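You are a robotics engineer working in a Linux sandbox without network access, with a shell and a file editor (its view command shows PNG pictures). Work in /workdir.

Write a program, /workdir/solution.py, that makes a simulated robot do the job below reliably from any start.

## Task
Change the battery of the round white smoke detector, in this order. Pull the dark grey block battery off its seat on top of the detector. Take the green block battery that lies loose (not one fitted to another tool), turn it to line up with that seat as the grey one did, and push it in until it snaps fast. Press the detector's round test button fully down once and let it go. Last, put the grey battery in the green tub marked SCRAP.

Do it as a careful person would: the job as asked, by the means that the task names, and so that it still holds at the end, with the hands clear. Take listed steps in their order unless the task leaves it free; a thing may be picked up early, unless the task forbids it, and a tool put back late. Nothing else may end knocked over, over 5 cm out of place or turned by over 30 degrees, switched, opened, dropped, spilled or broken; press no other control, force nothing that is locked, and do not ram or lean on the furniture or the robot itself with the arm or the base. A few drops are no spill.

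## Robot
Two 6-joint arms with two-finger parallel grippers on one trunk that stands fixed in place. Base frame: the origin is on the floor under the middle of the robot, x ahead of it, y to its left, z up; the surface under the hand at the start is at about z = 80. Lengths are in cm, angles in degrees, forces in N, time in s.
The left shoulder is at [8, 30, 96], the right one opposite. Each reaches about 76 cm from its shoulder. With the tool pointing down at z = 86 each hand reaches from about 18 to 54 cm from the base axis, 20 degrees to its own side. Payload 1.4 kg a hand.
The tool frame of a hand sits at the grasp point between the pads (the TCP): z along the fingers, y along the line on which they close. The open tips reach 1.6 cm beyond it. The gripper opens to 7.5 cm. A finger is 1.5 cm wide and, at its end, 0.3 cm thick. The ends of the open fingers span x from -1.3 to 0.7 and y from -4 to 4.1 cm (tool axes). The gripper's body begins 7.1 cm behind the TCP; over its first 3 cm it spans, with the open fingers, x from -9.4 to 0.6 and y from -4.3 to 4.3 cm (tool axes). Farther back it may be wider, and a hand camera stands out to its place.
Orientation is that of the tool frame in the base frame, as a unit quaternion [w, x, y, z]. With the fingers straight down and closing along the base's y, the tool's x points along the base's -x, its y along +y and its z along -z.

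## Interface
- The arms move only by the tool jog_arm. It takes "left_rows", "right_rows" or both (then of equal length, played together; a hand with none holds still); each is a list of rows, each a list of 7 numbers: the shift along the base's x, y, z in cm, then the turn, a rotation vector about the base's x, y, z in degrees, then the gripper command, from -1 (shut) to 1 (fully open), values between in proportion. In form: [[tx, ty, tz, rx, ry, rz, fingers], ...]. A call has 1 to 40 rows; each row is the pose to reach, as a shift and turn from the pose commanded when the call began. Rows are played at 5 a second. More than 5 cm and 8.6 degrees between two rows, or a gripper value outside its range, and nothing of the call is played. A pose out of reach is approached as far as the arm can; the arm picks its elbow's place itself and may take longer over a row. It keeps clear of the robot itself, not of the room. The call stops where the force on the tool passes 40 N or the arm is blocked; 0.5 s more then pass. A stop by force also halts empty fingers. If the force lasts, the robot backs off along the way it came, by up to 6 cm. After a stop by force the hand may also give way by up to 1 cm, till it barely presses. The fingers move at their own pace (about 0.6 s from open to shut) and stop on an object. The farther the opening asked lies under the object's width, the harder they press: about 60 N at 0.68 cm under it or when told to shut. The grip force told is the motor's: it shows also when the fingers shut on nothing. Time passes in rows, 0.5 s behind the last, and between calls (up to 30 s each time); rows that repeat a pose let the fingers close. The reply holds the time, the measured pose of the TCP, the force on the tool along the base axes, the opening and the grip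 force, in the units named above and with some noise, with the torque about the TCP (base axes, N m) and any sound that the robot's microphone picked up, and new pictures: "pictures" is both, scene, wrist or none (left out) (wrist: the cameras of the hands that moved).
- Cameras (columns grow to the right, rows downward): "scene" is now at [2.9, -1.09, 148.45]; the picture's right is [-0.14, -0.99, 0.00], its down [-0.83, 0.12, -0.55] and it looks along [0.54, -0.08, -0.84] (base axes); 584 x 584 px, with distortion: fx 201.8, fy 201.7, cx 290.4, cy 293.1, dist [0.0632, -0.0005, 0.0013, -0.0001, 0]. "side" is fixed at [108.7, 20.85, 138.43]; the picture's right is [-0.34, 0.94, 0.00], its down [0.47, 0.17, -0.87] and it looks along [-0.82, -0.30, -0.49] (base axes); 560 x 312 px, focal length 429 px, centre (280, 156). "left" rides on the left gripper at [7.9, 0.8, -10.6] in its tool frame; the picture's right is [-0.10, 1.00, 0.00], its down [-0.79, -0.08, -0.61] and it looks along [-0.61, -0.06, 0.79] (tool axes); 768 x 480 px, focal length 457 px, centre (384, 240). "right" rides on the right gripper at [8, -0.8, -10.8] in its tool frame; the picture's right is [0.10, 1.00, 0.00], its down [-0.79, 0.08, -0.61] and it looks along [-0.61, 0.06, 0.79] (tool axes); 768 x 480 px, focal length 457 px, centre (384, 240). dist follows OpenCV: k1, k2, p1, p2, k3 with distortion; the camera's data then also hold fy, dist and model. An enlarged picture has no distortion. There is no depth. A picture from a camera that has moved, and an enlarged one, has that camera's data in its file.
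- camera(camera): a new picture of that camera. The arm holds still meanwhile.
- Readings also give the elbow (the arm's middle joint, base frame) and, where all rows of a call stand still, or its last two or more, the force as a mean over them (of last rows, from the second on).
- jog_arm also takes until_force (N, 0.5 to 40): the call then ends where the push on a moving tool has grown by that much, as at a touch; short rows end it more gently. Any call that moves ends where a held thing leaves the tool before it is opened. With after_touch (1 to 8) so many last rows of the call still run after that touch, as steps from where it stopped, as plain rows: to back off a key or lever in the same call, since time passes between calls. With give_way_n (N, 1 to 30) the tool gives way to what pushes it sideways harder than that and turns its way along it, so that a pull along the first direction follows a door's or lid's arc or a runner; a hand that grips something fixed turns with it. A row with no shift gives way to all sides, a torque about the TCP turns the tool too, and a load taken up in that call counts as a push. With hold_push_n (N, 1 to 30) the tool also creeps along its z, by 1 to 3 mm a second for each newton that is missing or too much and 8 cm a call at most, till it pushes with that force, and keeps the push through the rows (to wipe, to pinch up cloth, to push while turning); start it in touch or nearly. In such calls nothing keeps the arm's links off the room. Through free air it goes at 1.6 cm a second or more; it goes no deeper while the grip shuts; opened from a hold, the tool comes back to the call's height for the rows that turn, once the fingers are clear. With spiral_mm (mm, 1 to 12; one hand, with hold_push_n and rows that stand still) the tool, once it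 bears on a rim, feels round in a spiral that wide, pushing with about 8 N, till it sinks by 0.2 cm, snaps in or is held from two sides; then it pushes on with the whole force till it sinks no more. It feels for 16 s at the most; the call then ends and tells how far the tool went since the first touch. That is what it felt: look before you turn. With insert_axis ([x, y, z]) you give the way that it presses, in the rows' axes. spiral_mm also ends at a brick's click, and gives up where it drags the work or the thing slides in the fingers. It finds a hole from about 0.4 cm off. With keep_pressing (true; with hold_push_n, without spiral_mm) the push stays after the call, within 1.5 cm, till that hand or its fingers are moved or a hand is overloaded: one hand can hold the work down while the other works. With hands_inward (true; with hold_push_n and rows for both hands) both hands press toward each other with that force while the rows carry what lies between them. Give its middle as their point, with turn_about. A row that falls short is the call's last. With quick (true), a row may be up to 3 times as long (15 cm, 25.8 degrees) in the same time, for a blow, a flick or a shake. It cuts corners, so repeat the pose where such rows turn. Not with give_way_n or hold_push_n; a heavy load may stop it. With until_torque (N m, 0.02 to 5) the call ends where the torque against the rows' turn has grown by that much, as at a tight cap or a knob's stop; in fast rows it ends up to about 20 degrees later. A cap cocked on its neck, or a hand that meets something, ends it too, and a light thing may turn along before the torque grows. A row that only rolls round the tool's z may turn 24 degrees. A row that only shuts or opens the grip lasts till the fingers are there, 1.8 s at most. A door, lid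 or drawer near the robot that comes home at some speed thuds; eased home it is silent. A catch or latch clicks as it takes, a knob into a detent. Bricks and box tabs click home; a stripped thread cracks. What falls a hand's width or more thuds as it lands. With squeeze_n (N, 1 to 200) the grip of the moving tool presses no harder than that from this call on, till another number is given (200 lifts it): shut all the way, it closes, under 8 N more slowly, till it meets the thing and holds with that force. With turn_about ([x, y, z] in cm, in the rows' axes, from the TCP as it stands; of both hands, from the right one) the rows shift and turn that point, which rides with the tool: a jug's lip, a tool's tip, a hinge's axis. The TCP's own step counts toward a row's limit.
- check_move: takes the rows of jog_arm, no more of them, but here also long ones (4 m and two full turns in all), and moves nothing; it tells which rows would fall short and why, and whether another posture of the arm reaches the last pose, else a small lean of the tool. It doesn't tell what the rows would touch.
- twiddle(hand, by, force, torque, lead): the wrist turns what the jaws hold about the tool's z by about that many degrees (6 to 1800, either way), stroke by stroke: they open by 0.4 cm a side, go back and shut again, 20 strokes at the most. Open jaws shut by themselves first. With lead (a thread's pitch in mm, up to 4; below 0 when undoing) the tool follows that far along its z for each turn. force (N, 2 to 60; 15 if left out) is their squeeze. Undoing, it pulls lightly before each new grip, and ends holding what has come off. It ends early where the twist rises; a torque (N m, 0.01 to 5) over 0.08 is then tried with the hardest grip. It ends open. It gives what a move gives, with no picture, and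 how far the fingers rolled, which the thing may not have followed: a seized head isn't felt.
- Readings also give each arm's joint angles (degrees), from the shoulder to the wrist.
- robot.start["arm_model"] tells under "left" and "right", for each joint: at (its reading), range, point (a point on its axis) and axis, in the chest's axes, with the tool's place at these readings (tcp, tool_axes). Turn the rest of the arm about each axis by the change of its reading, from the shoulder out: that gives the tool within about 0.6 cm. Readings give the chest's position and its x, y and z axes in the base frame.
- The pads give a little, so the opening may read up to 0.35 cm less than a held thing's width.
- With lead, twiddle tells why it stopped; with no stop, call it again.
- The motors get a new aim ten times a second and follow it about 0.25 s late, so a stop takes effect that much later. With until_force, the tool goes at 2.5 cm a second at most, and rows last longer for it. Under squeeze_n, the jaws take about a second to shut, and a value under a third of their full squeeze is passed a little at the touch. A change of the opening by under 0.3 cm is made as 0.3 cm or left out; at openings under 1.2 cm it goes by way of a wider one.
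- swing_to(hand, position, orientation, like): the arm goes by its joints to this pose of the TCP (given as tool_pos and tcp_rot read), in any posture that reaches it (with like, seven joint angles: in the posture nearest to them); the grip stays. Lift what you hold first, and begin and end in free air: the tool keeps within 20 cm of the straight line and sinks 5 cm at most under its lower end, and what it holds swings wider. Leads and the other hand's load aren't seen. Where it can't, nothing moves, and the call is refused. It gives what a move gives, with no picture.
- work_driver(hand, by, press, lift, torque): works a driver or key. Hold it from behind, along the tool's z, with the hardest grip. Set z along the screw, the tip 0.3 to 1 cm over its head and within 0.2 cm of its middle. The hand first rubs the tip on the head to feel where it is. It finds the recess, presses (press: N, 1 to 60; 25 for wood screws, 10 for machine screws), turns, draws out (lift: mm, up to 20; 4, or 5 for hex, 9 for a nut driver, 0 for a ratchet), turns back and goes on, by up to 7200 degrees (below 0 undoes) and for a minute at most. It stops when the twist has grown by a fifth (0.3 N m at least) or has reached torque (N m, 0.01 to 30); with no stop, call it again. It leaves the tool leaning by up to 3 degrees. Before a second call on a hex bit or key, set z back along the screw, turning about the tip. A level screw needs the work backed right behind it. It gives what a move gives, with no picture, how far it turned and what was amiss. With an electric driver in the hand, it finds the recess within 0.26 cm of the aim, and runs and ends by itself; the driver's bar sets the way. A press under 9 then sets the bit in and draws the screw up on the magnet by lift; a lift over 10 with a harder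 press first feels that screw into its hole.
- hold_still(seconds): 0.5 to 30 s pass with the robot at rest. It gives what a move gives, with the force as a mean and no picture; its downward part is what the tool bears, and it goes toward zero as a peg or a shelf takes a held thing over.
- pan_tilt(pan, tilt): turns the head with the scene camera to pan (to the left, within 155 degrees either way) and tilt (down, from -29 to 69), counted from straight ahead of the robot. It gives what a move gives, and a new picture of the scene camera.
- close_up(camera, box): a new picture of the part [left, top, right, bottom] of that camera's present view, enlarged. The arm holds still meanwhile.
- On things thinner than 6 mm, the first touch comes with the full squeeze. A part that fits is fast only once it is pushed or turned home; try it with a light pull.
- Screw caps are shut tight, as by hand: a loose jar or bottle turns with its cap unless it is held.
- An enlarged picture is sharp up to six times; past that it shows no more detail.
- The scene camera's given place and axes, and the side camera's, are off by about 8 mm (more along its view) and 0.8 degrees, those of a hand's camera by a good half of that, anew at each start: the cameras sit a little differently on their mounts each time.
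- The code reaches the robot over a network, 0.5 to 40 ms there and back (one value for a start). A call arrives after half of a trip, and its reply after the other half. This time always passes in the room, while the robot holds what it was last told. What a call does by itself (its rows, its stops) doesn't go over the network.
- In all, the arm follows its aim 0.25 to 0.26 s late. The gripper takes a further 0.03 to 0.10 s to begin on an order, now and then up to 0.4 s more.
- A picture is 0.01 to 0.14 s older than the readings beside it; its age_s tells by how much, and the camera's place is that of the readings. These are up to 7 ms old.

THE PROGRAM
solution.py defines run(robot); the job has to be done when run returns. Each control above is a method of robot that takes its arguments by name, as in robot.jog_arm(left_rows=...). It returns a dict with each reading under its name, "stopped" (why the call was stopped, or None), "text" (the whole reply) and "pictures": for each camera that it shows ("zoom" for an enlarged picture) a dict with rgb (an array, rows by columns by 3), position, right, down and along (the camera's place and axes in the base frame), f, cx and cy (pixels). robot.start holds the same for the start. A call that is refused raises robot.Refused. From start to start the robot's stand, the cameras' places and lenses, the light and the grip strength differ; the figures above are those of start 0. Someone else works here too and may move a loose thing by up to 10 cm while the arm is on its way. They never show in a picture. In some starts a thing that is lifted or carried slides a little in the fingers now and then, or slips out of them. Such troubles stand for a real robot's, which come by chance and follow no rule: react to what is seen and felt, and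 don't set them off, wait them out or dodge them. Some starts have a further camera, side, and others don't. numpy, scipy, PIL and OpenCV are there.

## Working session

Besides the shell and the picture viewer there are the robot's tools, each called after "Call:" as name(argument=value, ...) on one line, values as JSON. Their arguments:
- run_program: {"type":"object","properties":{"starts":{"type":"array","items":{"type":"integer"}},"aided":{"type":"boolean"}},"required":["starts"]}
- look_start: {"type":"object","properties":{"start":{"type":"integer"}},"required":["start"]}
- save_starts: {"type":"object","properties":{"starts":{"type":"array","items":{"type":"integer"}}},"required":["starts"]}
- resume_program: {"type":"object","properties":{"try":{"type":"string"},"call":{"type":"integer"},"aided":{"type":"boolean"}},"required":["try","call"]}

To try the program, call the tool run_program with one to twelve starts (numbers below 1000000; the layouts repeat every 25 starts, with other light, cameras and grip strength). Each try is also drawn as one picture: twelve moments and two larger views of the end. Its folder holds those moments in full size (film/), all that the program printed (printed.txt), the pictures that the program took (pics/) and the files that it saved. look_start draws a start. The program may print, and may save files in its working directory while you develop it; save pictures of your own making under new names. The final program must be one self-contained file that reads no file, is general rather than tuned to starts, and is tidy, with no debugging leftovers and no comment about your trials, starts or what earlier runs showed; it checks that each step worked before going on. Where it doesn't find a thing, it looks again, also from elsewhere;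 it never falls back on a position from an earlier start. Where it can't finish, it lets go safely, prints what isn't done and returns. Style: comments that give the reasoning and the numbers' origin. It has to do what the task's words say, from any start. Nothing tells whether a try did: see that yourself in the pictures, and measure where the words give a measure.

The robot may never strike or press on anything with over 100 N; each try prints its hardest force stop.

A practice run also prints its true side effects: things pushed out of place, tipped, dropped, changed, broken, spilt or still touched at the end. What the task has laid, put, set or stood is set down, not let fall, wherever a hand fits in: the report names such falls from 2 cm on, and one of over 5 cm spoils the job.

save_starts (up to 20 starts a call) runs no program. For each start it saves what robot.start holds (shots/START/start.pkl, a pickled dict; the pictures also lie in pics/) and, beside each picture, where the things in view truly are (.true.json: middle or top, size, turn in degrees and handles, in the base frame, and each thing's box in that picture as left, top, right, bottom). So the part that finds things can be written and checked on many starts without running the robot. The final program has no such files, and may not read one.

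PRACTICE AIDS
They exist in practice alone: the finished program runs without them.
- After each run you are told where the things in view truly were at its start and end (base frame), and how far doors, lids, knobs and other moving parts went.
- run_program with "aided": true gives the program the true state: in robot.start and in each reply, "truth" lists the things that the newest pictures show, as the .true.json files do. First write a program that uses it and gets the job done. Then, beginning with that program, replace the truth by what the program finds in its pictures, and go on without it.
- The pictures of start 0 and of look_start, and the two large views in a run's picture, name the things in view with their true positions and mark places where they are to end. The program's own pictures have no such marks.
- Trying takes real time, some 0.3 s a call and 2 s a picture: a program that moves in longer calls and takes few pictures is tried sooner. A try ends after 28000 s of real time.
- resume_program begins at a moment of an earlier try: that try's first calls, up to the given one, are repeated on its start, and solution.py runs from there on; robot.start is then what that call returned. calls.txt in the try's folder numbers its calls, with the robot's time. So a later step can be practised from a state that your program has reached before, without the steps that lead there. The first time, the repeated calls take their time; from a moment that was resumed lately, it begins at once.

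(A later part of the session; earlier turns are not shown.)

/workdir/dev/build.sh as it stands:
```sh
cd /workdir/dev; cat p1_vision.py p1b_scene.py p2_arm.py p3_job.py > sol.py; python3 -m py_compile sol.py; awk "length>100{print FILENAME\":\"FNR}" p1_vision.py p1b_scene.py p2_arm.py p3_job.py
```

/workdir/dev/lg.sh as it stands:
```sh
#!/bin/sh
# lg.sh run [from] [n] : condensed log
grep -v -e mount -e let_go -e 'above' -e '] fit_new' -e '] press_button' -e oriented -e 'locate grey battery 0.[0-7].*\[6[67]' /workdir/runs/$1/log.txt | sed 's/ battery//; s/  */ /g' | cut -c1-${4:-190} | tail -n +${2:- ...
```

```bash
cd /workdir; cat dev/p1b_scene.py; cat dev/exp_resume10.py; cat dev/normal.py
```

```text
# --------------------------------------------------------------------------------------- scene

STANCES = Pose(), Pose(R=turn(90 * AHEAD)), Pose(R=turn(90 * LEFT))   # flat, on its side, on end
FLIPS = [Pose(R=turn(180 * axis)) for axis in (0 * UP, UP, AHEAD, LEFT)]   # all of one outline
DRUM = np.concatenate([ring(height * UP, RADIUS, 12)[:, 0] for height in (0, TOP)])
CELL = 0.2                               # of the map of the tub's floor
ROUGH = (1, 1, 1, 2.5, 2.5, 4)           # how far a pose may be off at a hand's first look
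NEAR = (0.3, 0.3, 0.3, 1.5, 1.5, 2)      # ... at a further look from nearly the same place
TUMBLED = (1, 1, 1, 15, 15, 15)          # ... and where a battery may lean on something


def tone(view, thing, battery, channel):
    """A channel's value on a battery, away from its edges and the print along its middle.

    Glare can bleach the green one's whole top, so there the deepest quarter counts.
    """
    pixels = view.project(battery.points(corners(0.55 * BATTERY)))
    return np.percentile(view.sample(channel, pixels[None]), 25 if thing is NEW else 50)


def has_colour(view, thing, battery):
    """The green battery reads 0.4 to 0.8, the tub 0.3, the grey one about 0, copper under -0.2."""
    greenness = -tone(view, thing, battery, "green")
    return greenness > 0.25 if thing is NEW else -0.12 < greenness < 0.15


def stands_out(view, thing, battery):
    """Whether a battery has its colour, and differs from most of what lies around it."""
    outside = corners(BATTERY + [1.0, 1.0, 0.0])
    pixels = view.project(battery.points(np.r_[outside, outside * [0, 1, 1], outside * [1, 0, 1]]))
    around = view.sample(thing.channel, pixels[None])[0, view.shows(pixels)]
    return (len(around) >= len(pixels) / 2 and has_colour(view, thing, battery)
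            and np.percentile(around, 40) - tone(view, thing, battery, thing.channel) > 0.2)


def top_strip(view, battery, half_length, half_width):
    """The strip along a battery's top that bears its print, as if seen from straight above."""
    x, y = np.meshgrid(*(np.arange(-half, half, 0.05) for half in (half_length, half_width)))
    points = np.dstack([x, y, np.full_like(x, BATTERY[2])])
    return view.sample("light", view.project(battery.points(points)))


def nearest_flip(battery, other):
    return max((battery @ flip for flip in FLIPS), key=lambda pose: np.sum(pose.R * other.R))


def room_in_tub(points):
    """How far points, in the tub's axes, keep inside its walls or else above its rim."""
    return np.maximum(np.min((INSIDE - np.abs(points))[..., :2], -1), points[..., 2] - TUB[2])


class Scene(dict):
    """The newest pose of each thing, and the means to find it in a view from above."""

    lettering = None                      # the grey battery's print, as it read on the seat

    def seat(self):
        return self[DETECTOR] @ SEAT

    def on_seat(self, thing):
        return np.linalg.norm(self[thing].p - self.seat().p) < 0.8

    def in_tub(self, point):
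        return np.all(np.abs(self[SCRAP].local(point)[:2]) < TUB[:2])

    def is_resting(self, battery):
        """Whether a battery reaches down to the bench or the detector; wrong fits tend to float."""
        support = TOP if apart(battery.p, self[DETECTOR].p) < RADIUS + 1.5 else 0.0
        return -0.9 < battery.p[2] - extent(battery, UP) - BENCH < support + 0.9

    def gap(self, points, moving):
        """The least room between these points and the things that stand still."""
        gaps = []
        for top, radius in ((TOP * UP, RADIUS), (BUTTON, BUTTON_RADIUS)):
            top = self[DETECTOR].points(top)
            gaps.append(np.maximum(apart(points, top) - radius, points[..., 2] - top[2]))
        for thing, half in ((SCRAP, TUB), (OLD, BATTERY), (NEW, BATTERY)):
            if thing is not moving:
                gaps.append(np.max(np.abs(self[thing].local(points)) - half, -1))
        return np.min(gaps)

    def masked(self, view, thing, point):
        """Leave out of a view what may hide a battery at this point; gives what to seek there."""
        if self.in_tub(point):                 # on that dark floor only its colour sets it off
            view.hide(self[SCRAP].points(corners(INSIDE)[1::2]), all_but=True)
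            return thing._replace(channel="colour")
        view.hide(self[SCRAP].points(corners(TUB)))            # no edge shows against it either
        outward = (point - self[DETECTOR].p) * [1, 1, 0]
        if np.linalg.norm(outward) > RADIUS and outward @ (view.camera.p - point) < 0:
            view.hide(self[DETECTOR].points(DRUM))
        return thing

    # On the bench

    def grounded(self, view, thing, pose):
        """Slide a pose along the line of sight till it rests on detector, tub floor or bench."""
        rest, height = squared(pose, UP).R, TUB[2] if thing is SCRAP else 0.0
        if thing in BATTERIES:
            height = extent(Pose(R=rest), UP) + TUB_FLOOR * self.in_tub(pose.p)
            on_top = view.at_height(pose.p, BENCH + TOP + height)
            if apart(on_top, self[DETECTOR].p) < RADIUS - 0.7:
                return Pose(on_top, rest)
        return Pose(view.at_height(pose.p, BENCH + height), rest)

    def guesses(self, view, thing, point):
        """The ways in which a thing may rest where this point is seen."""
        if thing is DETECTOR:                  # its slots repeat every 15 degrees
            poses = [level(point, yaw) for yaw in range(-6, 7, 3)]
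        elif thing is SCRAP:
            poses = [level(point, yaw) for yaw in range(-90, 90, 6)]
        else:
            poses = [level(point, yaw) @ stance for yaw in range(-90, 90, 10) for stance in STANCES]
        return [self.grounded(view, thing, pose) for pose in poses]

    def fit_near(self, view, thing, point):
        """The best fit of a thing near a point, in whichever way it may rest."""
        def fit(guesses, radius):
            reduced = view.reduced(point, 1.5 * thing.detail)
            return best(refine(reduced, thing, squared(pose, UP), (1.5, 1.5, 1.5, 1, 1, 5))
                        for pose in search(view, thing, guesses, radius)[:5])

        guesses = self.guesses(view, thing, point)
        if thing in BATTERIES:
            self.masked(view, thing, point)
        else:              # the camera may be 3 cm off along its view, which shows in large things
            sight = unit(point - view.camera.p)
            guesses = [guess.shifted(1.5 * k * sight) for guess in guesses for k in range(-2, 3)]
        found = fit(guesses, 3)
        if thing is DETECTOR:
            found = fit([found.pose @ level((0, 0, 0), yaw) for yaw in range(0, 360, 15)], 0.3)
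        if thing in BATTERIES:                 # at the search's edge a wrong stance may have won
            found = best([found, fit(self.guesses(view, thing, found.pose.p), 1.5)])
            if GOOD < found.share < SURE:
                found = locate(view, thing, found.pose, TUMBLED, 1)
        return found._replace(pose=self.grounded(view, thing, found.pose))

    def candidates(self, thing, wide):
        """Where a thing may be: where it last was, then all over the bench, likeliest first."""
        if thing in self:
            yield self[thing].p
        elif thing is OLD:
            yield self.seat().p
        if thing in BATTERIES:
            wide.hide(self[SCRAP].points(corners(TUB)))
        places = [np.array([x, y, BENCH]) for x in (38, 49, 60) for y in range(-44, 45, 11)]
        guesses = [guess for place in places for guess in self.guesses(wide, thing, place)]
        for pose in search(wide, thing, guesses, 7):
            pose = self.grounded(wide, thing, pose)
            if thing not in BATTERIES or stands_out(wide, thing, pose):
                yield pose.p

    def find(self, thing, wide, close_up):
        """Seek a thing in a wide view, and check up to six places in close-ups."""
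        tried = []
        for point in self.candidates(thing, wide):
            if len(tried) == 6:
                break
            if any(apart(point, other) < 2 for other in tried):
                continue
            tried.append(point)
            view = close_up(point + corners(np.array([11.0, 15.0, 1.0])))
            fit = self.fit_near(view, thing, point)
            if thing not in BATTERIES:
                found = fit.shown * fit.share > GOOD + 0.1
            else:                              # a mere gap between two blocks has two of its edges
                found = fit.shown > 0.5 and fit.share > SURE and stands_out(view, thing, fit.pose)
            if found:
                self.note(view, thing, fit.pose)
                return True
        return False

    def note(self, view, thing, pose):
        self[thing] = self.oriented(view, pose) if thing is NEW else pose
        if thing is OLD and self.lettering is None and self.on_seat(OLD):
            self.lettering = top_strip(view, nearest_flip(pose, self.seat()), 1.75, 0.4)

    def oriented(self, view, battery):
        """Tell the green battery's top and front by its print, which is like the grey one's.

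        The print matches by about 0.95, read backwards by 0.75; a blank face lacks its contrast.
        So a face that is out of sight counts 0.3, and the way it lay before has a small lead.
        """
        def match(pose):
            if self.lettering is None or unit(view.camera.p - pose.p) @ pose.R[:, 2] < 0.35:
                return 0.3
            strip = top_strip(view, pose, 2.1, 0.7)
            contrast = min(2.5 * strip.std() / self.lettering.std(), 1)
            return contrast * cv2.matchTemplate(strip, self.lettering, cv2.TM_CCOEFF_NORMED).max()

        as_before = nearest_flip(battery, self.get(NEW, self.seat()))
        poses = [as_before @ flip for flip in FLIPS]
        return poses[np.argmax(np.array([match(pose) for pose in poses]) + [0.08, 0, 0, 0])]

    # In the tub

    def floor(self, view, channel, hidden):
        """A map of the tub's floor: its cells in the tub's axes, and how a channel reads there."""
        x, y = np.meshgrid(*(np.arange(-half, half, CELL) for half in INSIDE[:2]), indexing="ij")
        # The scrap is about 1.6 cm thick, so it is traced at half that height.
        cells = np.dstack([x, y, np.full_like(x, TUB_FLOOR + 0.8 - TUB[2])])
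        pixels = view.project(self[SCRAP].points(cells))
        self.masked(view, OLD, self[SCRAP].p)
        return cells, np.where(view.shows(pixels), view.sample(channel, pixels), hidden)

    def grey_in_tub(self, view):
        """Where the tub's floor shows a grey patch as wide as a battery is thick; or None."""
        cells, colour = self.floor(view, "colour", COLOURED)
        colour = cv2.blur(colour, (int(2 * BATTERY[2] / CELL),) * 2)
        greyest = colour < min(colour.min() + 0.05, COLOURED / 2)
        return self[SCRAP].points(np.median(cells[greyest], 0)) if greyest.any() else None

    def find_in_tub(self, view):
        """Find how the grey battery lies in the tub, where it may lean on other scrap."""
        point = self.grey_in_tub(view)
        if point is None:
            return False
        sought = self.masked(view, OLD, point)
        guesses = [level(point, yaw) @ stance for yaw in range(-90, 90, 10) for stance in STANCES]
        starts = search(view, sought, guesses, 2)[:4]
        fit = best(locate(view, sought, pose, TUMBLED, 1) for pose in starts)
        self[OLD] = self.grounded(view, OLD, fit.pose)         # the pads will set it straight
        return True

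    def free_floor(self, view, battery, fingers):
        """How to shift a battery from the tub's middle to where the floor has most room.

        Its pose and the fingers' points, which keep 6 mm from the walls, are in the tub's axes.
        """
        cells, green = self.floor(view, "green", 0.0)
        shifts, bare = cells * [1, 1, 0], green < 0
        footprint = np.array([extent(battery, LEFT) + 0.6, extent(battery, AHEAD) + 0.3])
        window = tuple(np.round(2 * footprint / CELL).astype(int) | 1)
        room = cv2.blur(bare.astype(np.float32), window, borderType=cv2.BORDER_CONSTANT)
        body = shifts[:, :, None] + np.r_[fingers, battery.points(corners(BATTERY))]
        room[room_in_tub(body).min(-1) < 0.6] = -1
        return shifts.reshape(-1, 3)[np.argmax(room - 0.005 * np.linalg.norm(shifts, axis=2))]
import sys; sys.path.insert(0,'/workdir/dev')
import wrap, numpy as np
from wrap import S
S.SETBACKS=5
def main(robot):
    j=wrap.resumed(robot,10,(7.5,0)); arm=j.right
    arm.offset=np.array([0.95,-0.93,-0.97]); arm.twist=S.turn(np.array([-6.4,1.1,-1.]))
    j.snapped=j.pressed=True
    j.scene[S.OLD]=S.level((43.5,-4.8,80.85))
    j.work()
def run(robot): wrap.run(robot,main)
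import sys; sys.path.insert(0,'/workdir/dev')
from wrap import run, S
S.SETBACKS=6
```

```bash
cd /workdir; cat dev/p1_vision.py
```

```text
"""Change the battery of a smoke detector, test it, and scrap the old battery.

The detector stands loose, so the right hand pins it while the left pulls the grey battery off.
The left hand parks that battery on the bench, fits the green one and presses the button; the
right hand, the only one that reaches the tub, then sets the grey battery down in it.

The arms' readings are some millimetres and degrees off, while the seat forgives about 2 mm and
3 degrees. So the head camera only tells where to look, and every grasp and fit is steered by
outlines that are matched in the hand's own camera. Lengths are in cm, angles in degrees.
"""
import re
from collections import namedtuple

import cv2
import numpy as np
from scipy.spatial.transform import Rotation

# ------------------------------------------------------------------------------------ geometry

AHEAD, LEFT, UP = np.eye(3)


def unit(v):
    return v / np.linalg.norm(v, axis=-1, keepdims=True)


def turn(vector):
    return Rotation.from_rotvec(np.radians(vector)).as_matrix()


def angles(matrix):
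    return np.degrees(Rotation.from_matrix(matrix).as_rotvec())


def heading(matrix):
    return np.degrees(np.arctan2(matrix[1, 0], matrix[0, 0]))


def between(a, b):
    """The angle between two directions."""
    return np.degrees(np.arctan2(np.linalg.norm(np.cross(a, b)), a @ b))


def apart(a, b):
    """Distance between two points as seen from above."""
    return np.linalg.norm((a - b)[..., :2], axis=-1)


class Pose:
    """A place p and a set of axes R (its columns)."""

    def __init__(self, p=(0, 0, 0), R=np.eye(3)):
        self.p, self.R = np.array(p, float), R

    def __matmul__(self, other):
        return Pose(self.points(other.p), self.R @ other.R)

    def __add__(self, step):
        """Shifted and turned in place by six numbers, as in a row of jog_arm."""
        return Pose(self.p + step[:3], turn(step[3:]) @ self.R)

    def __sub__(self, other):
        return np.r_[self.p - other.p, angles(self.R @ other.R.T)]

    def is_near(self, other, distance, angle):
        step = self - other
        return np.linalg.norm(step[:3]) < distance and np.linalg.norm(step[3:]) < angle

    def inverse(self):
        return Pose(-self.p @ self.R, self.R.T)

    def points(self, local):
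        return np.asarray(local) @ self.R.T + self.p

    def local(self, points):
        return (points - self.p) @ self.R

    def shifted(self, shift):
        return Pose(self.p + shift, self.R)

    def raised(self, height):
        return self.shifted(height * UP)


def level(p, yaw=0.0):
    return Pose(p, turn(yaw * UP))


# -------------------------------------------------------------------------------------- shapes
# Sizes are those of the parts themselves, measured in calibrated close-ups. An outline is a
# function of the eye's place in the part's axes. It gives edge points as rows of (point,
# direction of the edge, outward direction), and for each whether its inside is surely darker.

BENCH = 80.0                              # height of the work surface, from the robot's data
BATTERY = np.array([2.3, 1.3, 0.85])      # half sizes; its origin is its middle
TUB = np.array([7.2, 10.2, 3.5])          # half sizes at the rim; its origin is its middle
INSIDE = TUB - (0.9, 0.9, 0.0)            # ... and within its walls
TUB_FLOOR = 0.3                           # thickness
RADIUS, TOP = 5.5, 3.0                    # the detector; its origin is the middle of its foot
SEAT = Pose((0.0, 2.0, 3.95))             # a battery that has snapped fast, in those axes
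BUTTON = np.array([0.0, -2.2, 3.9])       # middle of the button's top
BUTTON_RADIUS = 1.19
LAMP = np.array([2.785, -1.193, TOP])
TIP = 1.57                                # the finger tips lie this far beyond the TCP
# A finger's outline for its own camera, down the back and up the pad (y counts from the pad).
FINGER = np.array([[0.79, 1.32, -3.03], [0.67, 0.70, -1.22], [0.61, 0.25, TIP],
                   [0.53, 0.0, TIP], [-0.62, 0.0, TIP], [-2.84, 0.0, -1.39]])
FINGER_ROOT = np.array([[1.0, 2.4, -5.7], [1.1, 0.0, -7.1], [-7.0, 0.0, -7.1]])
RACKS = np.array([(x, y, z) for x, z in ((1, -6), (1, -8)) for y in (-6, 6)])    # that drive them


def corners(half):
    return half * (2 * np.array(list(np.ndindex(2, 2, 2))) - 1)


def extent(battery, direction):
    """Half a battery's size along a direction."""
    return np.abs(direction @ battery.R) @ BATTERY


def squared(battery, direction):
    """A battery turned as little as brings one of its faces square to a direction."""
    face = max(np.r_[battery.R.T, -battery.R.T], key=lambda axis: axis @ direction)
    swing = between(face, direction) * unit(np.cross(face, direction) + 1e-12)
    return Pose(battery.p, turn(swing) @ battery.R)


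def line(start, end, outward, step):
    count = max(2, int(np.linalg.norm(end - start) / step))
    points = start + np.outer((np.arange(count) + 0.5) / count, end - start)
    return np.stack(np.broadcast_arrays(points, unit(end - start), outward), 1)


def ring(middle, radius, count):
    angle = (np.arange(count) + 0.5) * 2 * np.pi / count
    outward = np.c_[np.cos(angle), np.sin(angle), np.zeros(count)]
    return np.stack([middle + radius * outward, np.cross(UP, outward), outward], 1)


def box_edges(eye, half, rounding, step, graze=0.0, axes=(0, 1, 2)):
    """A box's outline: the edges that have one face turned to the eye and the other away.

    A face counts as turned away unless the sine of the eye's angle over it passes graze.
    """
    core, limit, edges = half - rounding, half + graze * np.linalg.norm(eye), []
    for a in axes:
        b, c, along = (a + 1) % 3, (a + 2) % 3, np.eye(3)[a]
        for sign_b, sign_c in ((-1, -1), (-1, 1), (1, -1), (1, 1)):
            if (sign_b * eye[b] > limit[b]) != (sign_c * eye[c] > limit[c]):
                middle = np.zeros(3)
                middle[[b, c]] = sign_b * core[b], sign_c * core[c]
                outward = unit(np.cross(along, middle - eye))
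                outward *= np.sign(outward @ middle)
                middle += rounding * outward
                span = (core[a] - 0.1) * along
                edges.append(line(middle - span, middle + span, outward, step))
    return np.concatenate(edges)


def joined(dark, either=()):
    edges = np.concatenate([*dark, *either])
    return edges, np.arange(len(edges)) < sum(map(len, dark))


def battery_outline(eye):
    """A face seen at under 9 degrees mirrors the bench and loses its own colour."""
    return joined([box_edges(eye, BATTERY, 0.25, 0.12, graze=0.15)])


def tub_outline(eye):
    """Of each wall the rim, or the foot where its outside shows; without the round corners."""
    edges = []
    for outward in (AHEAD, LEFT, -AHEAD, -LEFT):
        middle, span = TUB * (outward + UP), (TUB - 1.3) * np.cross(UP, outward)
        if unit(eye - middle) @ outward > 0.23:
            middle = TUB * (outward - UP) - 0.5 * outward      # the rim stands out over the foot
        edges.append(line(middle - span, middle + span, outward, 0.6))
    return joined(edges)


def detector_outline(eye):
    """The 24 dark vent slots show in any light; lamp and button tell which way it is turned."""
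    def facing(edges, slope=0.0):
        return np.sum(unit(eye - edges[:, 0]) * unit(edges[:, 2] + slope * UP), 1)

    slots = []
    for k in range(24):
        slot = level((0, 0, 0), 15 * k) @ Pose((5.545, 0, 0.985))
        seen_from = slot.local(eye)
        if unit(seen_from)[0] > 0.15:
            edges = box_edges(seen_from, np.array([0.04, 0.15, 0.595]), 0.0, 0.25, axes=(1, 2))
            edges = edges @ slot.R.T
            edges[:, 0] += slot.p
            slots.append(edges)
    rim = ring(TOP * UP, 4.785, 96)
    shoulder = ring(1.93 * UP, 5.478, 96)
    shoulder = shoulder[(facing(shoulder) < 0) & (facing(shoulder, 0.65) > 0.1)]
    foot = ring(0 * UP, 5.485, 72)
    foot = foot[facing(foot) > 0.15]
    # Of the lamp and the button, the foot shows on the near side and the top on the far side.
    lamp = ring(LAMP, 0.426, 20)
    lamp[facing(lamp) < 0, 0, 2] += 0.09
    button = ring(np.r_[BUTTON[:2], TOP], BUTTON_RADIUS, 32)
    far = facing(button) < 0
    grazed = unit(np.cross(button[:, 1], button[:, 0] + 0.8 * UP - eye))
    grazed *= np.sign(np.sum(grazed * (button[:, 2] + UP), 1))[:, None]
    button[far, 0] += ((BUTTON[2] - TOP - 0.2) * UP + 0.2 * (grazed - button[:, 2]))[far]
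    return joined([*slots, lamp], [rim, shoulder, foot, button])


def finger_points(points, side, opening):
    return (points + LEFT * opening / 2) * [1, side, 1]


def open_fingers_outline(_eye):
    edges = []
    for side in (-1, 1):
        points = finger_points(FINGER, side, 7.5)
        outward = np.array([LEFT * side, LEFT * side, AHEAD + UP, -LEFT * side, -LEFT * side])
        edges += [line(*row, 0.12) for row in zip(points, points[1:], outward)]
    return joined(edges)


# channel: what sets it off from its surroundings; detail: pixels a cm at which it is sought.
Thing = namedtuple("Thing", "name outline channel detail")
DETECTOR = Thing("the smoke detector", detector_outline, "light", 16)
OLD = Thing("the grey battery", battery_outline, "light", 16)
NEW = Thing("the green battery", battery_outline, "green", 16)
SCRAP = Thing("the scrap tub", tub_outline, "green", 6)
BATTERIES = OLD, NEW
FINGERS = Thing("the fingers", open_fingers_outline, "light", 30)

# -------------------------------------------------------------------------------------- vision

# shown: the part of an outline that is in view; share: how much of that part was found.
Fit = namedtuple("Fit", "pose shown share")
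CLUTTER = 0.4     # the share that stray edges give, and that a hidden part is credited with
GOOD = 0.55       # ... that confirms a thing where it is expected
SURE = 0.85       # ... and that no wrong pose reaches
FAINT = 0.012     # a slope that grain and wood texture reach by themselves
COLOURED = 0.5    # the "colour" of the tub's floor; the grey battery's is under 0.2


class View:
    """A picture with its camera."""

    def __init__(self, rgb, camera, focal, centre):
        self.rgb, self.camera, self.focal, self.centre = rgb, camera, focal, centre
        self.size = np.array(rgb.shape[1::-1])
        r, g, b = cv2.split(cv2.GaussianBlur(rgb.astype(np.float32), (0, 0), 0.7))
        # Logarithm and ratios make the edges' strength independent of the light. In each
        # channel the thing sought is the darker side; "colour" sets grey off from green and copper.
        colour = 5 * (np.maximum(g, 0.8 * r) - b) / (r + g + b + 15)
        self.channels = {"light": np.log(0.3 * r + 0.55 * g + 0.15 * b + 40),
                         "green": -3 * (g - 0.65 * r - 0.35 * b) / (r + g + b + 60),
                         "colour": np.minimum(colour, COLOURED)}
        self.free = np.ones(rgb.shape[:2], np.uint8)

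    @classmethod
    def of(cls, picture, correction=Pose()):
        axes = np.c_[picture["right"], picture["down"], picture["along"]]
        camera = Pose(picture["position"], Rotation.from_matrix(axes).as_matrix())
        centre = np.array([picture["cx"], picture["cy"]]) - 0.5
        return cls(np.asarray(picture["rgb"]), correction @ camera, picture["f"], centre)

    def detail(self, point):
        return self.focal / self.camera.local(point)[2]

    def reduced(self, point, detail):
        """The same view with no more than so many pixels a cm at that point."""
        scale = detail / self.detail(point)
        if not 0 < scale < 0.9:
            return self
        rgb, free = (cv2.resize(image, None, fx=scale, fy=scale, interpolation=cv2.INTER_AREA)
                     for image in (self.rgb, self.free))
        view = View(rgb, self.camera, self.focal * scale, (self.centre + 0.5) * scale - 0.5)
        view.free = free
        return view

    def project(self, points):
        seen = self.camera.local(points)
        return self.centre + self.focal * seen[..., :2] / np.maximum(seen[..., 2:], 0.5)

    def ray(self, pixel):
        return unit(self.camera.R @ np.r_[(pixel - self.centre) / self.focal, 1])

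    def at_height(self, points, height):
        """The points on the same lines of sight that lie at that height."""
        sight = points - self.camera.p
        return self.camera.p + sight * (height - self.camera.p[2]) / sight[..., 2:]

    def box_around(self, points):
        """A box of the picture's own shape, and within it, that shows these points."""
        pixels = np.clip(self.project(points), 0, self.size)
        low, high = pixels.min(0), pixels.max(0)
        span = self.size * np.clip(np.max((high - low) / self.size), 1 / 6, 1)
        low = np.clip((low + high - span) / 2, 0, self.size - span)
        return [int(v) for v in np.r_[low, low + span]]

    def hide(self, points, all_but=False):
        """Leave out what lies behind this convex body, or all but that; with 4 pixels to spare."""
        hull = cv2.convexHull(np.round(self.project(points)).astype(np.int32))
        body = cv2.fillConvexPoly(np.zeros_like(self.free), hull, 1)
        self.free[body != all_but] = 0
        cv2.polylines(self.free, [hull], True, 0, 8)

    def shows(self, pixels):
        inside = np.all((pixels > 3) & (pixels < self.size - 4), -1)
        cells = np.where(inside[..., None], np.round(pixels), 0).astype(int)
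        return inside & (self.free[cells[..., 1], cells[..., 0]] > 0)

    def sample(self, channel, pixels):
        pixels = pixels.astype(np.float32)
        return cv2.remap(self.channels[channel], pixels[..., 0], pixels[..., 1],
                         cv2.INTER_LINEAR, borderMode=cv2.BORDER_REPLICATE)

    def outline(self, thing, pose):
        """A thing's edge points: in space, in the picture, outward there, and if dark inside."""
        edges, dark = thing.outline(pose.local(self.camera.p))
        points, along, outward = np.swapaxes(edges @ pose.R.T, 0, 1)
        points = points + pose.p
        pixels = self.project(points)
        normals = unit(self.project(points + 0.01 * along) - pixels)[:, ::-1] * [-1, 1]
        flipped = np.sum(normals * (self.project(points + 0.01 * outward) - pixels), 1) < 0
        normals[flipped] *= -1
        return points, pixels, normals, dark


def search(view, thing, guesses, radius):
    """Slide each guess's outline over the picture by up to radius; the poses, best match first.

    Only the edges' directions count, not their contrast. Each has 2 pixels of play, so it is
    enough to try every second pixel.
    """
    view = view.reduced(guesses[0].p, thing.detail)
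    smooth = cv2.GaussianBlur(view.channels[thing.channel], (0, 0), 1.0)
    slope = np.dstack([cv2.Sobel(smooth, cv2.CV_32F, *order) / 8 for order in ((1, 0), (0, 1))])
    slope /= np.linalg.norm(slope, axis=2, keepdims=True) + 0.02
    reach = int(radius * view.detail(guesses[0].p) / 2) + 1
    maps = {}
    for sector, dark in np.ndindex(16, 2):
        match = slope @ np.float32([np.cos(sector * np.pi / 8), np.sin(sector * np.pi / 8)])
        match = (np.maximum(match, 0) if dark else np.abs(match)) ** 3 * view.free
        match = cv2.dilate(match, np.ones((5, 5), np.uint8))
        match = np.where(view.free, match, np.float32(CLUTTER))[::2, ::2]
        maps[sector, dark] = np.pad(match - match.mean(), 2 * reach)
    found, width = [], 2 * reach + 1
    for guess in guesses:
        _, pixels, normals, dark = view.outline(thing, guess)
        sectors = np.round(np.arctan2(normals[:, 1], normals[:, 0]) * 8 / np.pi).astype(int) % 16
        total = np.zeros((width, width), np.float32)
        for (u, v), *key in zip(np.round(pixels / 2).astype(int) + reach, sectors, dark):
            window = maps[tuple(key)][v:v + width, u:u + width]
            if min(u, v) >= 0 and window.shape == total.shape:
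                total += window
        shift = 2 * (np.array(np.unravel_index(total.argmax(), total.shape))[::-1] - reach)
        # A shift in the picture is a swing about the camera.
        sight = guess.p - view.camera.p
        swing = turn(np.degrees(np.cross(unit(sight), view.ray(view.project(guess.p) + shift))))
        found.append((total.max() / len(pixels),
                      Pose(view.camera.p + swing @ sight, swing @ guess.R)))
    return [pose for _, pose in sorted(found, key=lambda item: -item[0])]


def nearest_edges(view, channel, pixels, normals, dark, reach):
    """For each outline point, how far out (in pixels) the picture's edge lies, and its slope."""
    steps = np.arange(-reach - 2, reach + 3)
    across = pixels[:, None] + steps[:, None] * normals[:, None]
    along = normals[:, None, ::-1] * [-1, 1]
    profile = np.mean([view.sample(channel, across + k * along) for k in (-2, 0, 2)], 0)
    slope = (profile[:, 2:] - profile[:, :-2]) / 2
    slope = np.where(dark[:, None], slope, np.abs(slope))
    before, here, after, steps = slope[:, :-2], slope[:, 1:-1], slope[:, 2:], steps[2:-2]
    peaks = np.where((here >= before) & (here > after) & (here > 0), here, 0)
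    best = np.argmax(peaks * np.exp(-(steps / reach) ** 2), 1)
    rows = np.arange(len(best))
    before, here, after, peak = (table[rows, best] for table in (before, here, after, peaks))
    fraction = 0.5 * (before - after) / np.minimum(before - 2 * here + after, -1e-9)
    return steps[best] + np.clip(fraction, -1, 1), peak


def refine(view, thing, start, spread, expected=None):
    """Pull a pose onto the picture's edges by robust least squares.

    spread (3 x cm, 3 x degrees) is how far the pose may be from the expected one (or else from
    the start); it holds what the picture leaves open.
    """
    pose, expected, prior = start, expected or start, np.diag(1 / np.square(spread))
    for reach in (12, 8, 6, 4, 3, 3):
        outline = view.outline(thing, pose)
        shown = view.shows(outline[1])
        if shown.mean() < 0.25:
            return Fit(start, 0.0, 0.0)
        points, pixels, normals, dark = (part[shown] for part in outline)
        offset, slope = nearest_edges(view, thing.channel, pixels, normals, dark, reach)
        moves = np.concatenate([np.tile(np.eye(3)[:, None], (1, len(points), 1)),
                                np.radians(np.cross(np.eye(3)[:, None], points - pose.p))])
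        effect = np.sum((view.project(points + 1e-3 * moves) - pixels) * normals, 2).T / 1e-3
        step = np.zeros(6)
        for scatter in np.linspace(reach / 2, max(reach / 5, 0.8), 4):
            outlying = ((offset - effect @ step) / scatter) ** 2
            weight = slope ** 2 / (slope ** 2 + FAINT ** 2) / (2 * scatter * (1 + outlying)) ** 2
            step = np.linalg.solve(effect.T @ (weight[:, None] * effect) + prior,
                                   effect.T @ (weight * offset) + prior @ (expected - pose))
        pose = pose + step
    found = (np.abs(offset - effect @ step) < 1.5) & (slope > FAINT)
    return Fit(pose, shown.mean(), found.mean())


def best(fits):
    return max(fits, key=lambda fit: fit.shown * (fit.share - CLUTTER))


def locate(view, thing, guess, spread, radius):
    """Find a thing within radius of a guess, in all six degrees of freedom."""
    draws = np.random.default_rng(0).normal(size=(60, 6)) * spread
    starts = search(view, thing, [guess] + [guess + draw for draw in draws], radius)[:4]
    coarse = view.reduced(guess.p, 1.5 * thing.detail)
    fit = best(refine(coarse, thing, start, spread, guess) for start in [guess, *starts])
    fine = view.reduced(guess.p, 8 * thing.detail)
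    return fit._replace(pose=refine(fine, thing, fit.pose, spread, guess).pose)
```

```bash
cd /workdir; sh dev/build.sh; cp dev/exp_resume10.py solution.py; ls runs | tail -5
```

```text
054_start55
054_start56
054_start57
056_start55
057_start10
```

Call:
resume_program(try="023_start10", call=144, aided=true)

```text
start 10: the program ran to its end; ended at 273 s after 75 calls; force stops 0; side effects: none; picture: runs/058_start10/film.png
truly, at the start (base frame, cm): smoke detector middle [45.0, 5.0, 81.5], turned 0.0 degrees; smoke detector test button middle [45.0, 2.8, 83.4], slid to -0.0 (shut 0.0, open 0.4); grey block battery middle [45.0, 7.0, 83.9], turned 0.0 degrees; green offcut tub middle [47.0, -23.0, 83.5], turned -90.0 degrees; green block battery middle [45.0, 18.0, 80.8], turned 0.0 degrees; pipe offcut middle [44.2, -26.0, 81.1], turned -81.0 degrees; pipe offcut middle [47.2, -25.9, 81.1], turned -63.0 degrees; pipe offcut middle [44.2, -19.0, 81.1], turned -90.0 degrees; pipe offcut middle [47.2, -18.9, 81.1], turned -72.0 degrees; pipe offcut middle [50.2, -18.9, 81.1], turned -54.0 degrees; fixing batten middle [63.0, 32.0, 82.2], turned -90.0 degrees; stud offcut middle [63.0, 7.0, 83.1], turned -90.0 degrees; skirting sample middle [62.5, -21.0, 85.9], turned -90.0 degrees; oak moulding middle [62.0, -44.0, 84.0], turned -90.0 degrees; claw hammer middle [75.8, 26.3, 81.6], turned -90.0 degrees; drill driver chuck middle [78.7, 41.0, 100.7], turned to -0.0 degrees (shut 0.0, open 360.0)
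truly, at the end (base frame, cm): smoke detector middle [45.0, 5.1, 81.5], turned 1.0 degrees; smoke detector test button middle [45.0, 2.9, 83.4], slid to -0.0 (shut 0.0, open 0.4); grey block battery middle [50.7, -23.1, 81.2], turned 0.0 degrees; green offcut tub middle [47.0, -23.0, 83.5], turned -90.0 degrees; pipe offcut middle [44.4, -26.0, 81.1], turned -77.0 degrees; pipe offcut middle [47.5, -27.2, 81.1], turned -54.0 degrees; pipe offcut middle [45.1, -22.6, 81.1], turned -75.0 degrees; pipe offcut middle [47.1, -22.8, 81.1], turned -75.0 degrees; pipe offcut middle [50.2, -18.9, 81.2], turned -54.0 degrees; left screw head middle [63.0, 42.0, 86.6], turned to -0.0 degrees (shut 0.0, open 360.0); left screw middle [63.0, 42.0, 85.3], slid to -0.0 (shut 0.0, open 2.2); middle screw head middle [63.0, 32.0, 86.6], turned to -0.0 degrees (shut 0.0, open 360.0); middle screw middle [63.0, 32.0, 85.3], slid to -0.0 (shut 0.0, open 2.2); oak moulding middle [62.0, -44.0, 84.0], turned -90.0 degrees; fixing batten middle [63.0, 32.0, 82.2], turned -90.0 degrees; green block battery middle [45.0, 7.1, 83.9], turned 0.0 degrees
truly, parts that move: smoke detector test button slides from 0 (shut) to 4 (open) mm: -0 at the start, -0 to -0 on the way, -0 at the end; drill driver chuck turns from 0 (shut) to 360 (open) degrees: -0 at the start, -0 to -0 on the way, -0 at the end; proud nail slides from 0 (shut) to 16 (open) mm: 0 at the start, 0 to 0 on the way, 0 at the end; fluted dowel slides from 0 (shut) to 25 (open) mm: 0 at the start, 0 to 0 on the way, 0 at the end; left screw head turns from 0 (shut) to 360 (open) degrees: -0 at the start, -0 to -0 on the way, -0 at the end; left screw slides from 0 (shut) to 22 (open) mm: -0 at the start, -0 to -0 on the way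, -0 at the end; middle screw head turns from 0 (shut) to 360 (open) degrees: -0 at the start, -0 to -0 on the way, -0 at the end; middle screw slides from 0 (shut) to 22 (open) mm: -0 at the start, -0 to -0 on the way, -0 at the end
done: pull off the grey battery
done: snap in the green battery
done: press the test button
setback: the grey battery lies otherwise than expected
done: put the grey battery in the tub
```

```bash
cd /workdir; sh dev/lg.sh 058_start10 0 200 170; cat dev/wrap.py; cat dev/stats.py
```

```text
[1 t173] survey []
[2 t177] parklag right 0.28
[10 t177] peer_into_tub []
[12 t187] locate scrap tub 1.00/0.33 [ 48.29 -24.02 83.5 ] [-0.8 -0.2 -1.3] d [ 0.8 -1.2 0. -0.8 -0.2 -1.6] | true [47.0, -23.0, 83.5] y-90.0 t0 o010
[12 t187] align right [ 0.99 -1.06 -0.87] [-5.6 1.3 -1. ]
[12 t187] locate grey 0.88/0.67 [ 46.89 -17.06 81. ] [89.9 4. -5.2] d [-0.1 0. -0.1 0. 5.6 -0.7] | true [45.4, -15.4, 81.2] y3.0 t180 o011
[12 t187] locate grey 1.00/0.53 [ 46.98 -16.69 81.17] [ 0.2 -2.2 1.4] d [-0. 0.1 0.2 -0.6 -2.6 1.4] | true [45.4, -15.4, 81.2] y3.0 t180 o012
[12 t187] locate grey 1.00/0.53 [ 46.98 -16.69 81.18] [-0. -2.6 1.5] d [ 0.1 0.1 0.2 -0.6 -3.2 -8.3] | true [45.4, -15.4, 81.2] y3.0 t180 o013
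[12 t187] locate grey 0.89/0.66 [ 46.89 -17.06 80.99] [89.5 4.1 -5. ] d [ -0.1 -0.1 -0.1 -1.2 5.5 -10.5] | true [45.4, -15.4, 81.2] y3.0 t180 o014
[12 t187] find_in_tub True [ 46.89 -16.91 81.6 ] [45.4, -15.4, 81.2] y3.0 t180
[13 t192] parklag right 0.07
[14 t192] >> done: pull off the grey
[14 t192] >> done: snap in the green
[14 t192] >> done: press the test button
[14 t192] scrap_old []
[14 t192] take ['right', 'the grey', <function Job.scrap_old.<locals>.<lambda> at 0x7f4e6b0bfc40>]
[14 t192] move_aside ['the grey']
[14 t192] drag_clear ['the grey']
[14 t192] drag_plan right 20.0 25.0 [-0. -5. 0.]
[16 t197] locate grey 0.65/0.65 [ 46.89 -16.3 82.63] [88.9 1.9 2.7] d [-0. 0.6 1. -1. -0.5 3.6] | true [45.4, -15.4, 81.2] y3.0 t180 o016
[16 t197] locate grey 0.75/0.51 [ 45.99 -16. 81.57] [83.6 -1.8 4.7] d [-0.9 0.9 -0. -6.4 -4.1 2.5] | true [45.4, -15.4, 81.2] y3.0 t180 o017
[16 t197] locate grey 0.59/0.58 [ 46.47 -16.14 81.54] [179. 6.2 -0.4] d [-0.4 0.8 -0.1 -0.9 0.2 4.6] | true [45.4, -15.4, 81.2] y3.0 t180 o018
[16 t197] locate grey 0.00/0.00 [46.62 -9.88 84.12] [60.3 74.5 67.2] d [-0.3 7. 2.5 -7.8 -1.7 4.7] | true [45.4, -15.4, 81.2] y3.0 t180 o019
[17 t199] settle r [0.2] [ 47.56 -15.93 92.15] err [ 0.05 0.05 0.11 0.2 -0.45 0.23] F [-8.0, -3.8, -1.9] w 0.0
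[20 t204] settle r [0.15] [ 47.56 -15.89 85.4 ] err [ 0.05 0.09 -0.14 0.17 0.02 -0.01] F [3.1, 1.0, -0.9] w 0.0
[27 t210] touch_down r [] [ 47.64 -15.92 83.68] err [ 0.13 0.06 -0.86 0.14 -0.34 -0.14] F [0.7, 0.9, 7.3] w 0.0
[28 t211] push r [5.0] [ 47.57 -15.93 83.68] err [-0.07 -0.01 0. -0.02 0.11 0.01] F [0.0, 0.1, 4.9] w 0.0
[29 t215] push r [5.0, 0.5] [ 46.62 -22.51 83.01] err [-1.02 0.41 -0.67 0.35 2.69 0.09] F [1.8, 2.5, 3.0] w 0.0
[30 t216] push r [0] [ 46.62 -22.36 83.08] err [ 0. 0.15 0.07 0.13 -0.09 0.01] F [0.7, 0.6, -0.2] w 0.0
[30 t216] survey []
[32 t220] parklag right 0.29
[36 t220] locate grey 0.82/0.56 [ 45.74 -22.66 81.01] [ 3.9 -4.8 -75.4] d [-0.1 0.4 0. 0.2 -5.8 -1.4] | true [45.4, -18.0, 81.2] y1.0 t180 o022
[40 t220] peer_into_tub []
[42 t229] locate scrap tub 1.00/0.32 [ 48.28 -24.05 83.6 ] [-0.6 -0.5 -1.3] d [ 0.7 -1.2 0.1 -0.6 -0.5 -1.7] | true [47.0, -23.0, 83.5] y-90.0 t0 o030
[42 t229] align right [ 1.07 -1.16 -0.88] [-5.1 1.8 -0.9]
[42 t229] locate grey 0.91/1.00 [ 46.75 -19.46 81.15] [96.2 2.2 -6.5] d [-0.1 0.1 0. 6.3 5.5 -2.7] | true [45.4, -18.0, 81.2] y1.0 t180 o031
[42 t229] locate grey 0.75/1.00 [ 46.84 -19.19 81.3 ] [12.5 -0.7 -0.1] d [-0. 0.3 0.2 12.5 -0.7 -0.1] | true [45.4, -18.0, 81.2] y1.0 t180 o032
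[42 t229] locate grey 0.90/1.00 [ 46.75 -19.47 81.14] [96.2 2.2 -6.7] d [-0. 0.1 0. 6.8 4.8 7.2] | true [45.4, -18.0, 81.2] y1.0 t180 o033
[42 t229] locate grey 0.90/1.00 [ 46.92 -19.49 81.08] [96.4 -2.9 5.4] d [ 0. 0. -0. 6.9 -4.6 -8.4] | true [45.4, -18.0, 81.2] y1.0 t180 o034
[42 t229] find_in_tub True [ 46.75 -19.3 81.6 ] [45.4, -18.0, 81.2] y1.0 t180
[43 t234] parklag right 0.1
[44 t234] pick ['right', 'the grey', (2, -1, 10)]
[46 t236] locate grey 0.54/0.67 [ 46.12 -19.09 81.44] [90.1 0.5 0.3] d [-0.6 0.2 -0.2 0.1 0.1 3.2] | true [45.4, -18.0, 81.2] y1.0 t180 o036
[46 t236] locate grey 0.80/0.75 [ 45.98 -18.76 81.75] [65.6 -4.4 3.3] d [ -0.8 0.5 0.2 -24.4 -4.7 2. ] | true [45.4, -18.0, 81.2] y1.0 t180 o037
[46 t236] locate grey 0.99/1.00 [ 47.23 -18.67 80.55] [-178.1 -1.6 23. ] d [ 0.5 0.6 -1. 0.7 14.7 3.7] | true [45.4, -18.0, 81.2] y1.0 t180 o038
[46 t236] locate grey 0.00/0.00 [ 43.77 -14.32 80.54] [63.6 58.1 70.1] d [ -3. 5. -1.1 -0.5 -10.5 -2.3] | true [45.4, -18.0, 81.2] y1.0 t180 o039
[46 t236] >> setback: the grey lies otherwise than expected
[46 t236] scrap_old []
[46 t236] take ['right', 'the grey', <function Job.scrap_old.<locals>.<lambda> at 0x7f4e6b0bfc40>]
[46 t236] pick ['right', 'the grey', (1, -1, 0)]
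[48 t239] locate grey 1.00/0.79 [ 46.89 -18.81 80.22] [-179.3 -0. -0.1] d [-0. -0.1 -0.9 0.7 -0.1 -1. ] | true [45.4, -18.0, 81.2] y1.0 t180 o040
[49 t241] settle r [0.2] [ 46.52 -18.78 89.47] err [-0.09 0.06 -0.3 0.33 0.57 0.04] F [5.3, 1.2, 0.6] w 3.96
[50 t243] settle r [0.2, 1.5] [ 46.67 -18.76 84.84] err [ 0.06 0.08 0.37 0.09 -0.58 -0.02] F [-0.5, -0.3, 1.7] w 3.96
[51 t243] locate grey 1.00/0.75 [ 46.65 -18.66 80.38] [179.8 0.4 0.2] d [ 0. 0.2 -0.8 -0.2 -0.1 0.3] | true [45.4, -18.0, 81.2] y1.0 t180 o041
[51 t243] close_on ['right', 'the grey', (1, -1, 0)]
[57 t249] settle r [0.12] [ 46.21 -18.69 82.57] err [-0.03 0.02 0.3 -0.01 0.01 0.15] F [5.0, 0.3, 7.4] w 3.96
[58 t251] fingers r [0.0] [ 46.17 -18.78 82.56] err F [4.2, 0.3, 6.3] w 2.48
[58 t251] carry ['right', '[ 48.77 -23.48 81.95] [176.4 -2.1 34.3]']
[61 t256] locate scrap tub 1.00/0.49 [ 48.59 -24.19 83.3 ] [-1.3 -2.3 -0.2] d [ 0.8 -0.7 -0.2 -1.4 -2.3 1.1] | true [47.0, -23.0, 83.5] y-90.0 t0 o042
[61 t256] align right [ 1.45 -1.38 -0.66] [-3.7 4.1 -0.8]
[61 t256] free_floor [ 3.1 0.1 -0. ]
[63 t260] settle r [0.15] [ 51.04 -24.08 85.56] err [-0.09 0.02 0.11 -0.02 -0.13 0.11] F [0.5, 0.6, 2.1] w 2.48
[68 t264] touch_down r [] [ 50.96 -24.12 83.95] err [-0.17 -0.02 0.7 -0.21 -0. -0.15] F [-1.4, 0.0, 6.7] w 2.48
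[68 t264] release ['right']
[70 t266] fingers r [3.88] [ 50.93 -24.11 84. ] err F [2.9, 0.4, 1.0] w 3.89
[74 t271] locate scrap tub 1.00/0.52 [ 48.6 -24.09 83.14] [ 0.3 0.3 -0.4] d [ 0. 0.1 -0.4 0.3 0.3 -0.3] | true [47.0, -23.0, 83.5] y-90.0 t0 o043
[74 t271] align right [ 1.4 -1.32 -0.3 ] [-4.1 3.9 -0.8]
[74 t271] >> done: put the grey in the tub
[75 t273] parklag right 0.22
[75 t273] END real 240 {'pan_tilt': 3, 'npan_tilt': 1, 'jog_arm': 163, 'njog_arm': 48, 'close_up': 41, 'nclose_up': 18, 'camera': 12, 'ncamera': 8}
"""dev wrapper: logs to log.txt, saves overlays"""
import sys, time, traceback, pickle, os; sys.path.insert(0,'/workdir/dev')
import numpy as np, cv2, sol as S, dbg
np.set_printoptions(precision=2,suppress=True,linewidth=220)
TM={}; LOG=None; N=[0]; J=[None]; T={}; CALLS=[0]; LINK=[None]; KEEP=[]
def log(*a): print(*a,file=LOG,flush=True)
def hook(cls,name,after=None,before=None):
    f=getattr(cls,name)
    def g(*a,**k):
        if before: before(*a,**k)
        r=f(*a,**k)
        if after: after(r,*a,**k)
        return r
    setattr(cls,name,g)
def clock(): return f"[{CALLS[0]} t{LINK[0].readings['clock'] if LINK[0] else 0:.0f}]"
def on_call(r,self,control,**k):
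    LINK[0]=self
    CALLS[0]+=1; TM[control]=TM.get(control,0)+time.time()-TM['t']; TM['n'+control]=TM.get('n'+control,0)+1
    for t in r.get('truth',[]) or []: T[t['name']]=t
    for n in ('left','right'):
        if n+'_rows' in k and n+'_joint angles' in r and r[n+'_joint angles'][3]<42: log(clock(),'    elbow',n,r[n+'_joint angles'][3],r[n+'_tool_pos'],len(k[n+'_rows']))
    for l in r.get('text','').split('\n'):
        if l.startswith('heard') or 'out of reach' in l or 'short by' in l: log(clock(),l)
    if r.get('stopped'): log(clock(),'STOPPED',r['stopped'])
def tr(n):
    t=T.get(n); return f"{t['centre']} y{t['yaw']} t{t['tilt']}" if t else ''
NAMES={'the smoke detector':'smoke detector','the grey battery':'grey block battery','the green battery':'green block battery','the scrap tub':'green offcut tub'}
def save(view,thing,pose):
    N[0]+=1; cv2.imwrite(f'o{N[0]:03d}.jpg',dbg.overlay(S,view,[(thing,pose)])); return f'o{N[0]:03d}'
def ps(p): return f"{p.p} {S.angles(p.R).round(1)}"
def on_locate(r,view,thing,guess,spread,radius): log(clock(),'  locate',thing.name[4:],f'{r.share:.2f}/{r.shown:.2f}',ps(r.pose),'d',(r.pose-guess).round(1),'| true',tr(NAMES[thing.name]),save(view,thing,r.pose))
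def on_above(r,self,view,thing,point): log(clock(),'  above',thing.name[4:],f'{r.share:.2f}/{r.shown:.2f}',ps(r.pose),'| true',tr(NAMES[thing.name]),save(view,thing,r.pose))
def on_arm(tag):
    def f(r,arm,*a,**k):
        tgt=a[0] if a and isinstance(a[0],S.Pose) else None
        e='' if tgt is None else ((arm.reading()-tgt) if tag=='push' else (arm.pose()-tgt))
        log(clock(),'  ',tag,arm.name[0],[x for x in a if np.isscalar(x)],arm.pose().p,'err',e,'F',arm.link.readings[arm.name+'_contact_force'],'w',arm.width())
    return f
def on_miss(r,job,arm):
    g,d=T.get('green block battery'),T.get('smoke detector'); t=''
    if g and d:
        D=S.level(d['centre'],d['yaw']); tm=D.local(np.array(g['centre']))-[0,2,3.95-(d['centre'][2]-80)]
        t=f"true {D.R@tm} yaw {g['yaw']-d['yaw']:.1f} tilt {g['tilt']}"
    log(clock(),'  MISS',r,t)
def show(x):
    if isinstance(x,S.Pose): return ps(x)
    if isinstance(x,S.Way): return tuple(x)
    return getattr(x,'name',None) or x
STEPS=('survey','pin_detector','pull_off','move_aside','take','push_home','fit_new','press_button','scrap_old','pick','close_on','peer_into_tub','seek','carry','release','let_go','drag_clear')
def install():
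    hook(S.Link,'call',on_call,lambda *a,**k: TM.__setitem__('t',time.time())); hook(S,'locate',on_locate); hook(S.Scene,'fit_near',on_above)
    for n in ('settle','touch_down','push','fingers'): hook(S.Arm,n,on_arm(n))
    f0=S.Arm.settle
    def st(arm,pose,*a,**k):
        try: return f0(arm,pose,*a,**k)
        except S.Setback:
            log(clock(),'   FAILED settle',arm.name[0],arm.pose().p,'err',arm.pose()-pose,'F',arm.link.readings[arm.name+'_contact_force']); raise
    S.Arm.settle=st
    hook(S.Arm,'take_in',lambda r,a,p: a.width()>7.4 and log(clock(),'  mount',a.name,f'{a.mount.share:.2f}',ps(a.mount.pose)))
    hook(S.Arm,'align',lambda r,a,*x: log(clock(),'    align',a.name,a.offset,S.angles(a.twist).round(1)))
    def sc(s,v,p):
        if s.lettering is None or S.unit(v.camera.p-p.p)@p.R[:,2]<.35: return '-'
        t=S.top_strip(v,p,2.1,.7); return f"{cv2.matchTemplate(t,s.lettering,cv2.TM_CCOEFF_NORMED).max():.2f}*{t.std()/s.lettering.std():.2f}"
    hook(S.Scene,'oriented',lambda r,s,v,b: log(clock(),'    oriented',ps(r),[sc(s,v,r@f) for f in S.FLIPS]))
    hook(S.Scene,'find_in_tub',lambda r,s,v: log(clock(),'    find_in_tub',r,s[S.OLD].p if r else '',tr('grey block battery')))
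    hook(S.Scene,'free_floor',lambda r,*a: log(clock(),'    free_floor',r))
    hook(S.Job,'miss',on_miss)
    hook(S.Job,'travel',lambda r,j,a,p,*x: p.p[2]>99.5 and log(clock(),'    parklag',a.name,np.linalg.norm(a.aim.p-a.reading().p).round(2)))
    hook(S.Job,'drag_plan',lambda r,*a: log(clock(),'    drag_plan',r[0].name,S.bearing(S.Pose(R=r[1])).round(),S.between(r[1][:,2],-S.UP).round(),r[2]))
    hook(S.Job,'__init__',before=lambda j,r: J.__setitem__(0,j))
    for n in STEPS: hook(S.Job,n,before=lambda j,*a,n=n,**k: log(clock(),n,[show(x) for x in a]))
    S.print=lambda *a: (print(*a),log(clock(),'>>',*a))
def run(robot,main=None):
    global LOG
    LOG=open('log.txt','w'); install(); t=time.time()
    try: (main or S.run)(robot)
    except Exception:
        log(traceback.format_exc()); raise
    finally: log(clock(),'END real',round(time.time()-t),{k:round(v) for k,v in TM.items() if k!='t'})

def resumed(robot,start,opening=(7.5,7.5),mounts=None):
    """a Job on a resumed try"""
    s0=pickle.load(open(f'/workdir/shots/{start}/start.pkl','rb'))
    st=dict(robot.start)
    if 'left_tool_pos' not in st: st=dict(robot.hold_still(seconds=0.5))
    class Fake:
        def __getattr__(s,n): return s0 if n=='start' else getattr(robot,n)
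    j=S.Job(Fake())
    j.link.readings={**s0,**st}
    for arm,o in zip(j.arms,opening): arm.aim=arm.reading(); arm.opening=o
    return j

def letter(j):
    """take the print from the parked grey battery"""
    j.survey(); p=j.scene[S.OLD]; v=j.head.look(p.p+S.corners(np.array([11.,15,1])))
    j.scene.lettering=S.top_strip(v,S.nearest_flip(p,j.scene.seat()),1.75,.4)
"""margins over runs: python3 stats.py 043 044 ..."""
import sys,glob,re,collections,numpy as np
rows=collections.defaultdict(list)
for run in sys.argv[1:]:
  for d in sorted(glob.glob(f'/workdir/runs/{run}_*')):
    try: L=open(d+'/log.txt').read().split('\n')
    except OSError: continue
    step='';cnt=collections.Counter();tag=d.split('/')[-1].replace('_start','/');last=None
    for l in L:
        m=re.match(r'\[(\d+) t\d+\] (\w+) \[',l)
        if m and m[2] in('survey','pin_detector','take','push_home','press_button','scrap_old','move_aside','pick_from_tub'): step=m[2]; cnt.clear()
        m=re.match(r'\[(\d+) t\d+\]\s+(locate|above) (\w+ \w+) ([\d.]+)/([\d.]+)',l)
        if m and (m[1],m[3])!=last:
            last=m[1],m[3]; cnt[m[3]]+=1; rows[step,m[3],min(cnt[m[3]],3)].append((float(m[4]),float(m[5]),tag))
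        if 'setback' in l or 'STOPPED' in l or 'Traceback' in l: print(tag,l[:150])
    print(tag,'pushes',sum('push l [2' in l for l in L),'misses',sum('MISS' in l for l in L),'clicks',sum('click' in l for l in L),L[-2][:14],end=' ; ')
print()
for k,v in rows.items():
    v.sort(); s=min(v,key=lambda r:r[1])
    print(f"{k[0]:13s}{k[1]:15s}{k[2]} n{len(v):3d} share min {v[0][0]:.2f} ({v[0][2]}) 2nd {v[min(1,len(v)-1)][0]:.2f} med {v[len(v)//2][0]:.2f} | shown min {s[1]:.2f} ({s[2]})")
```

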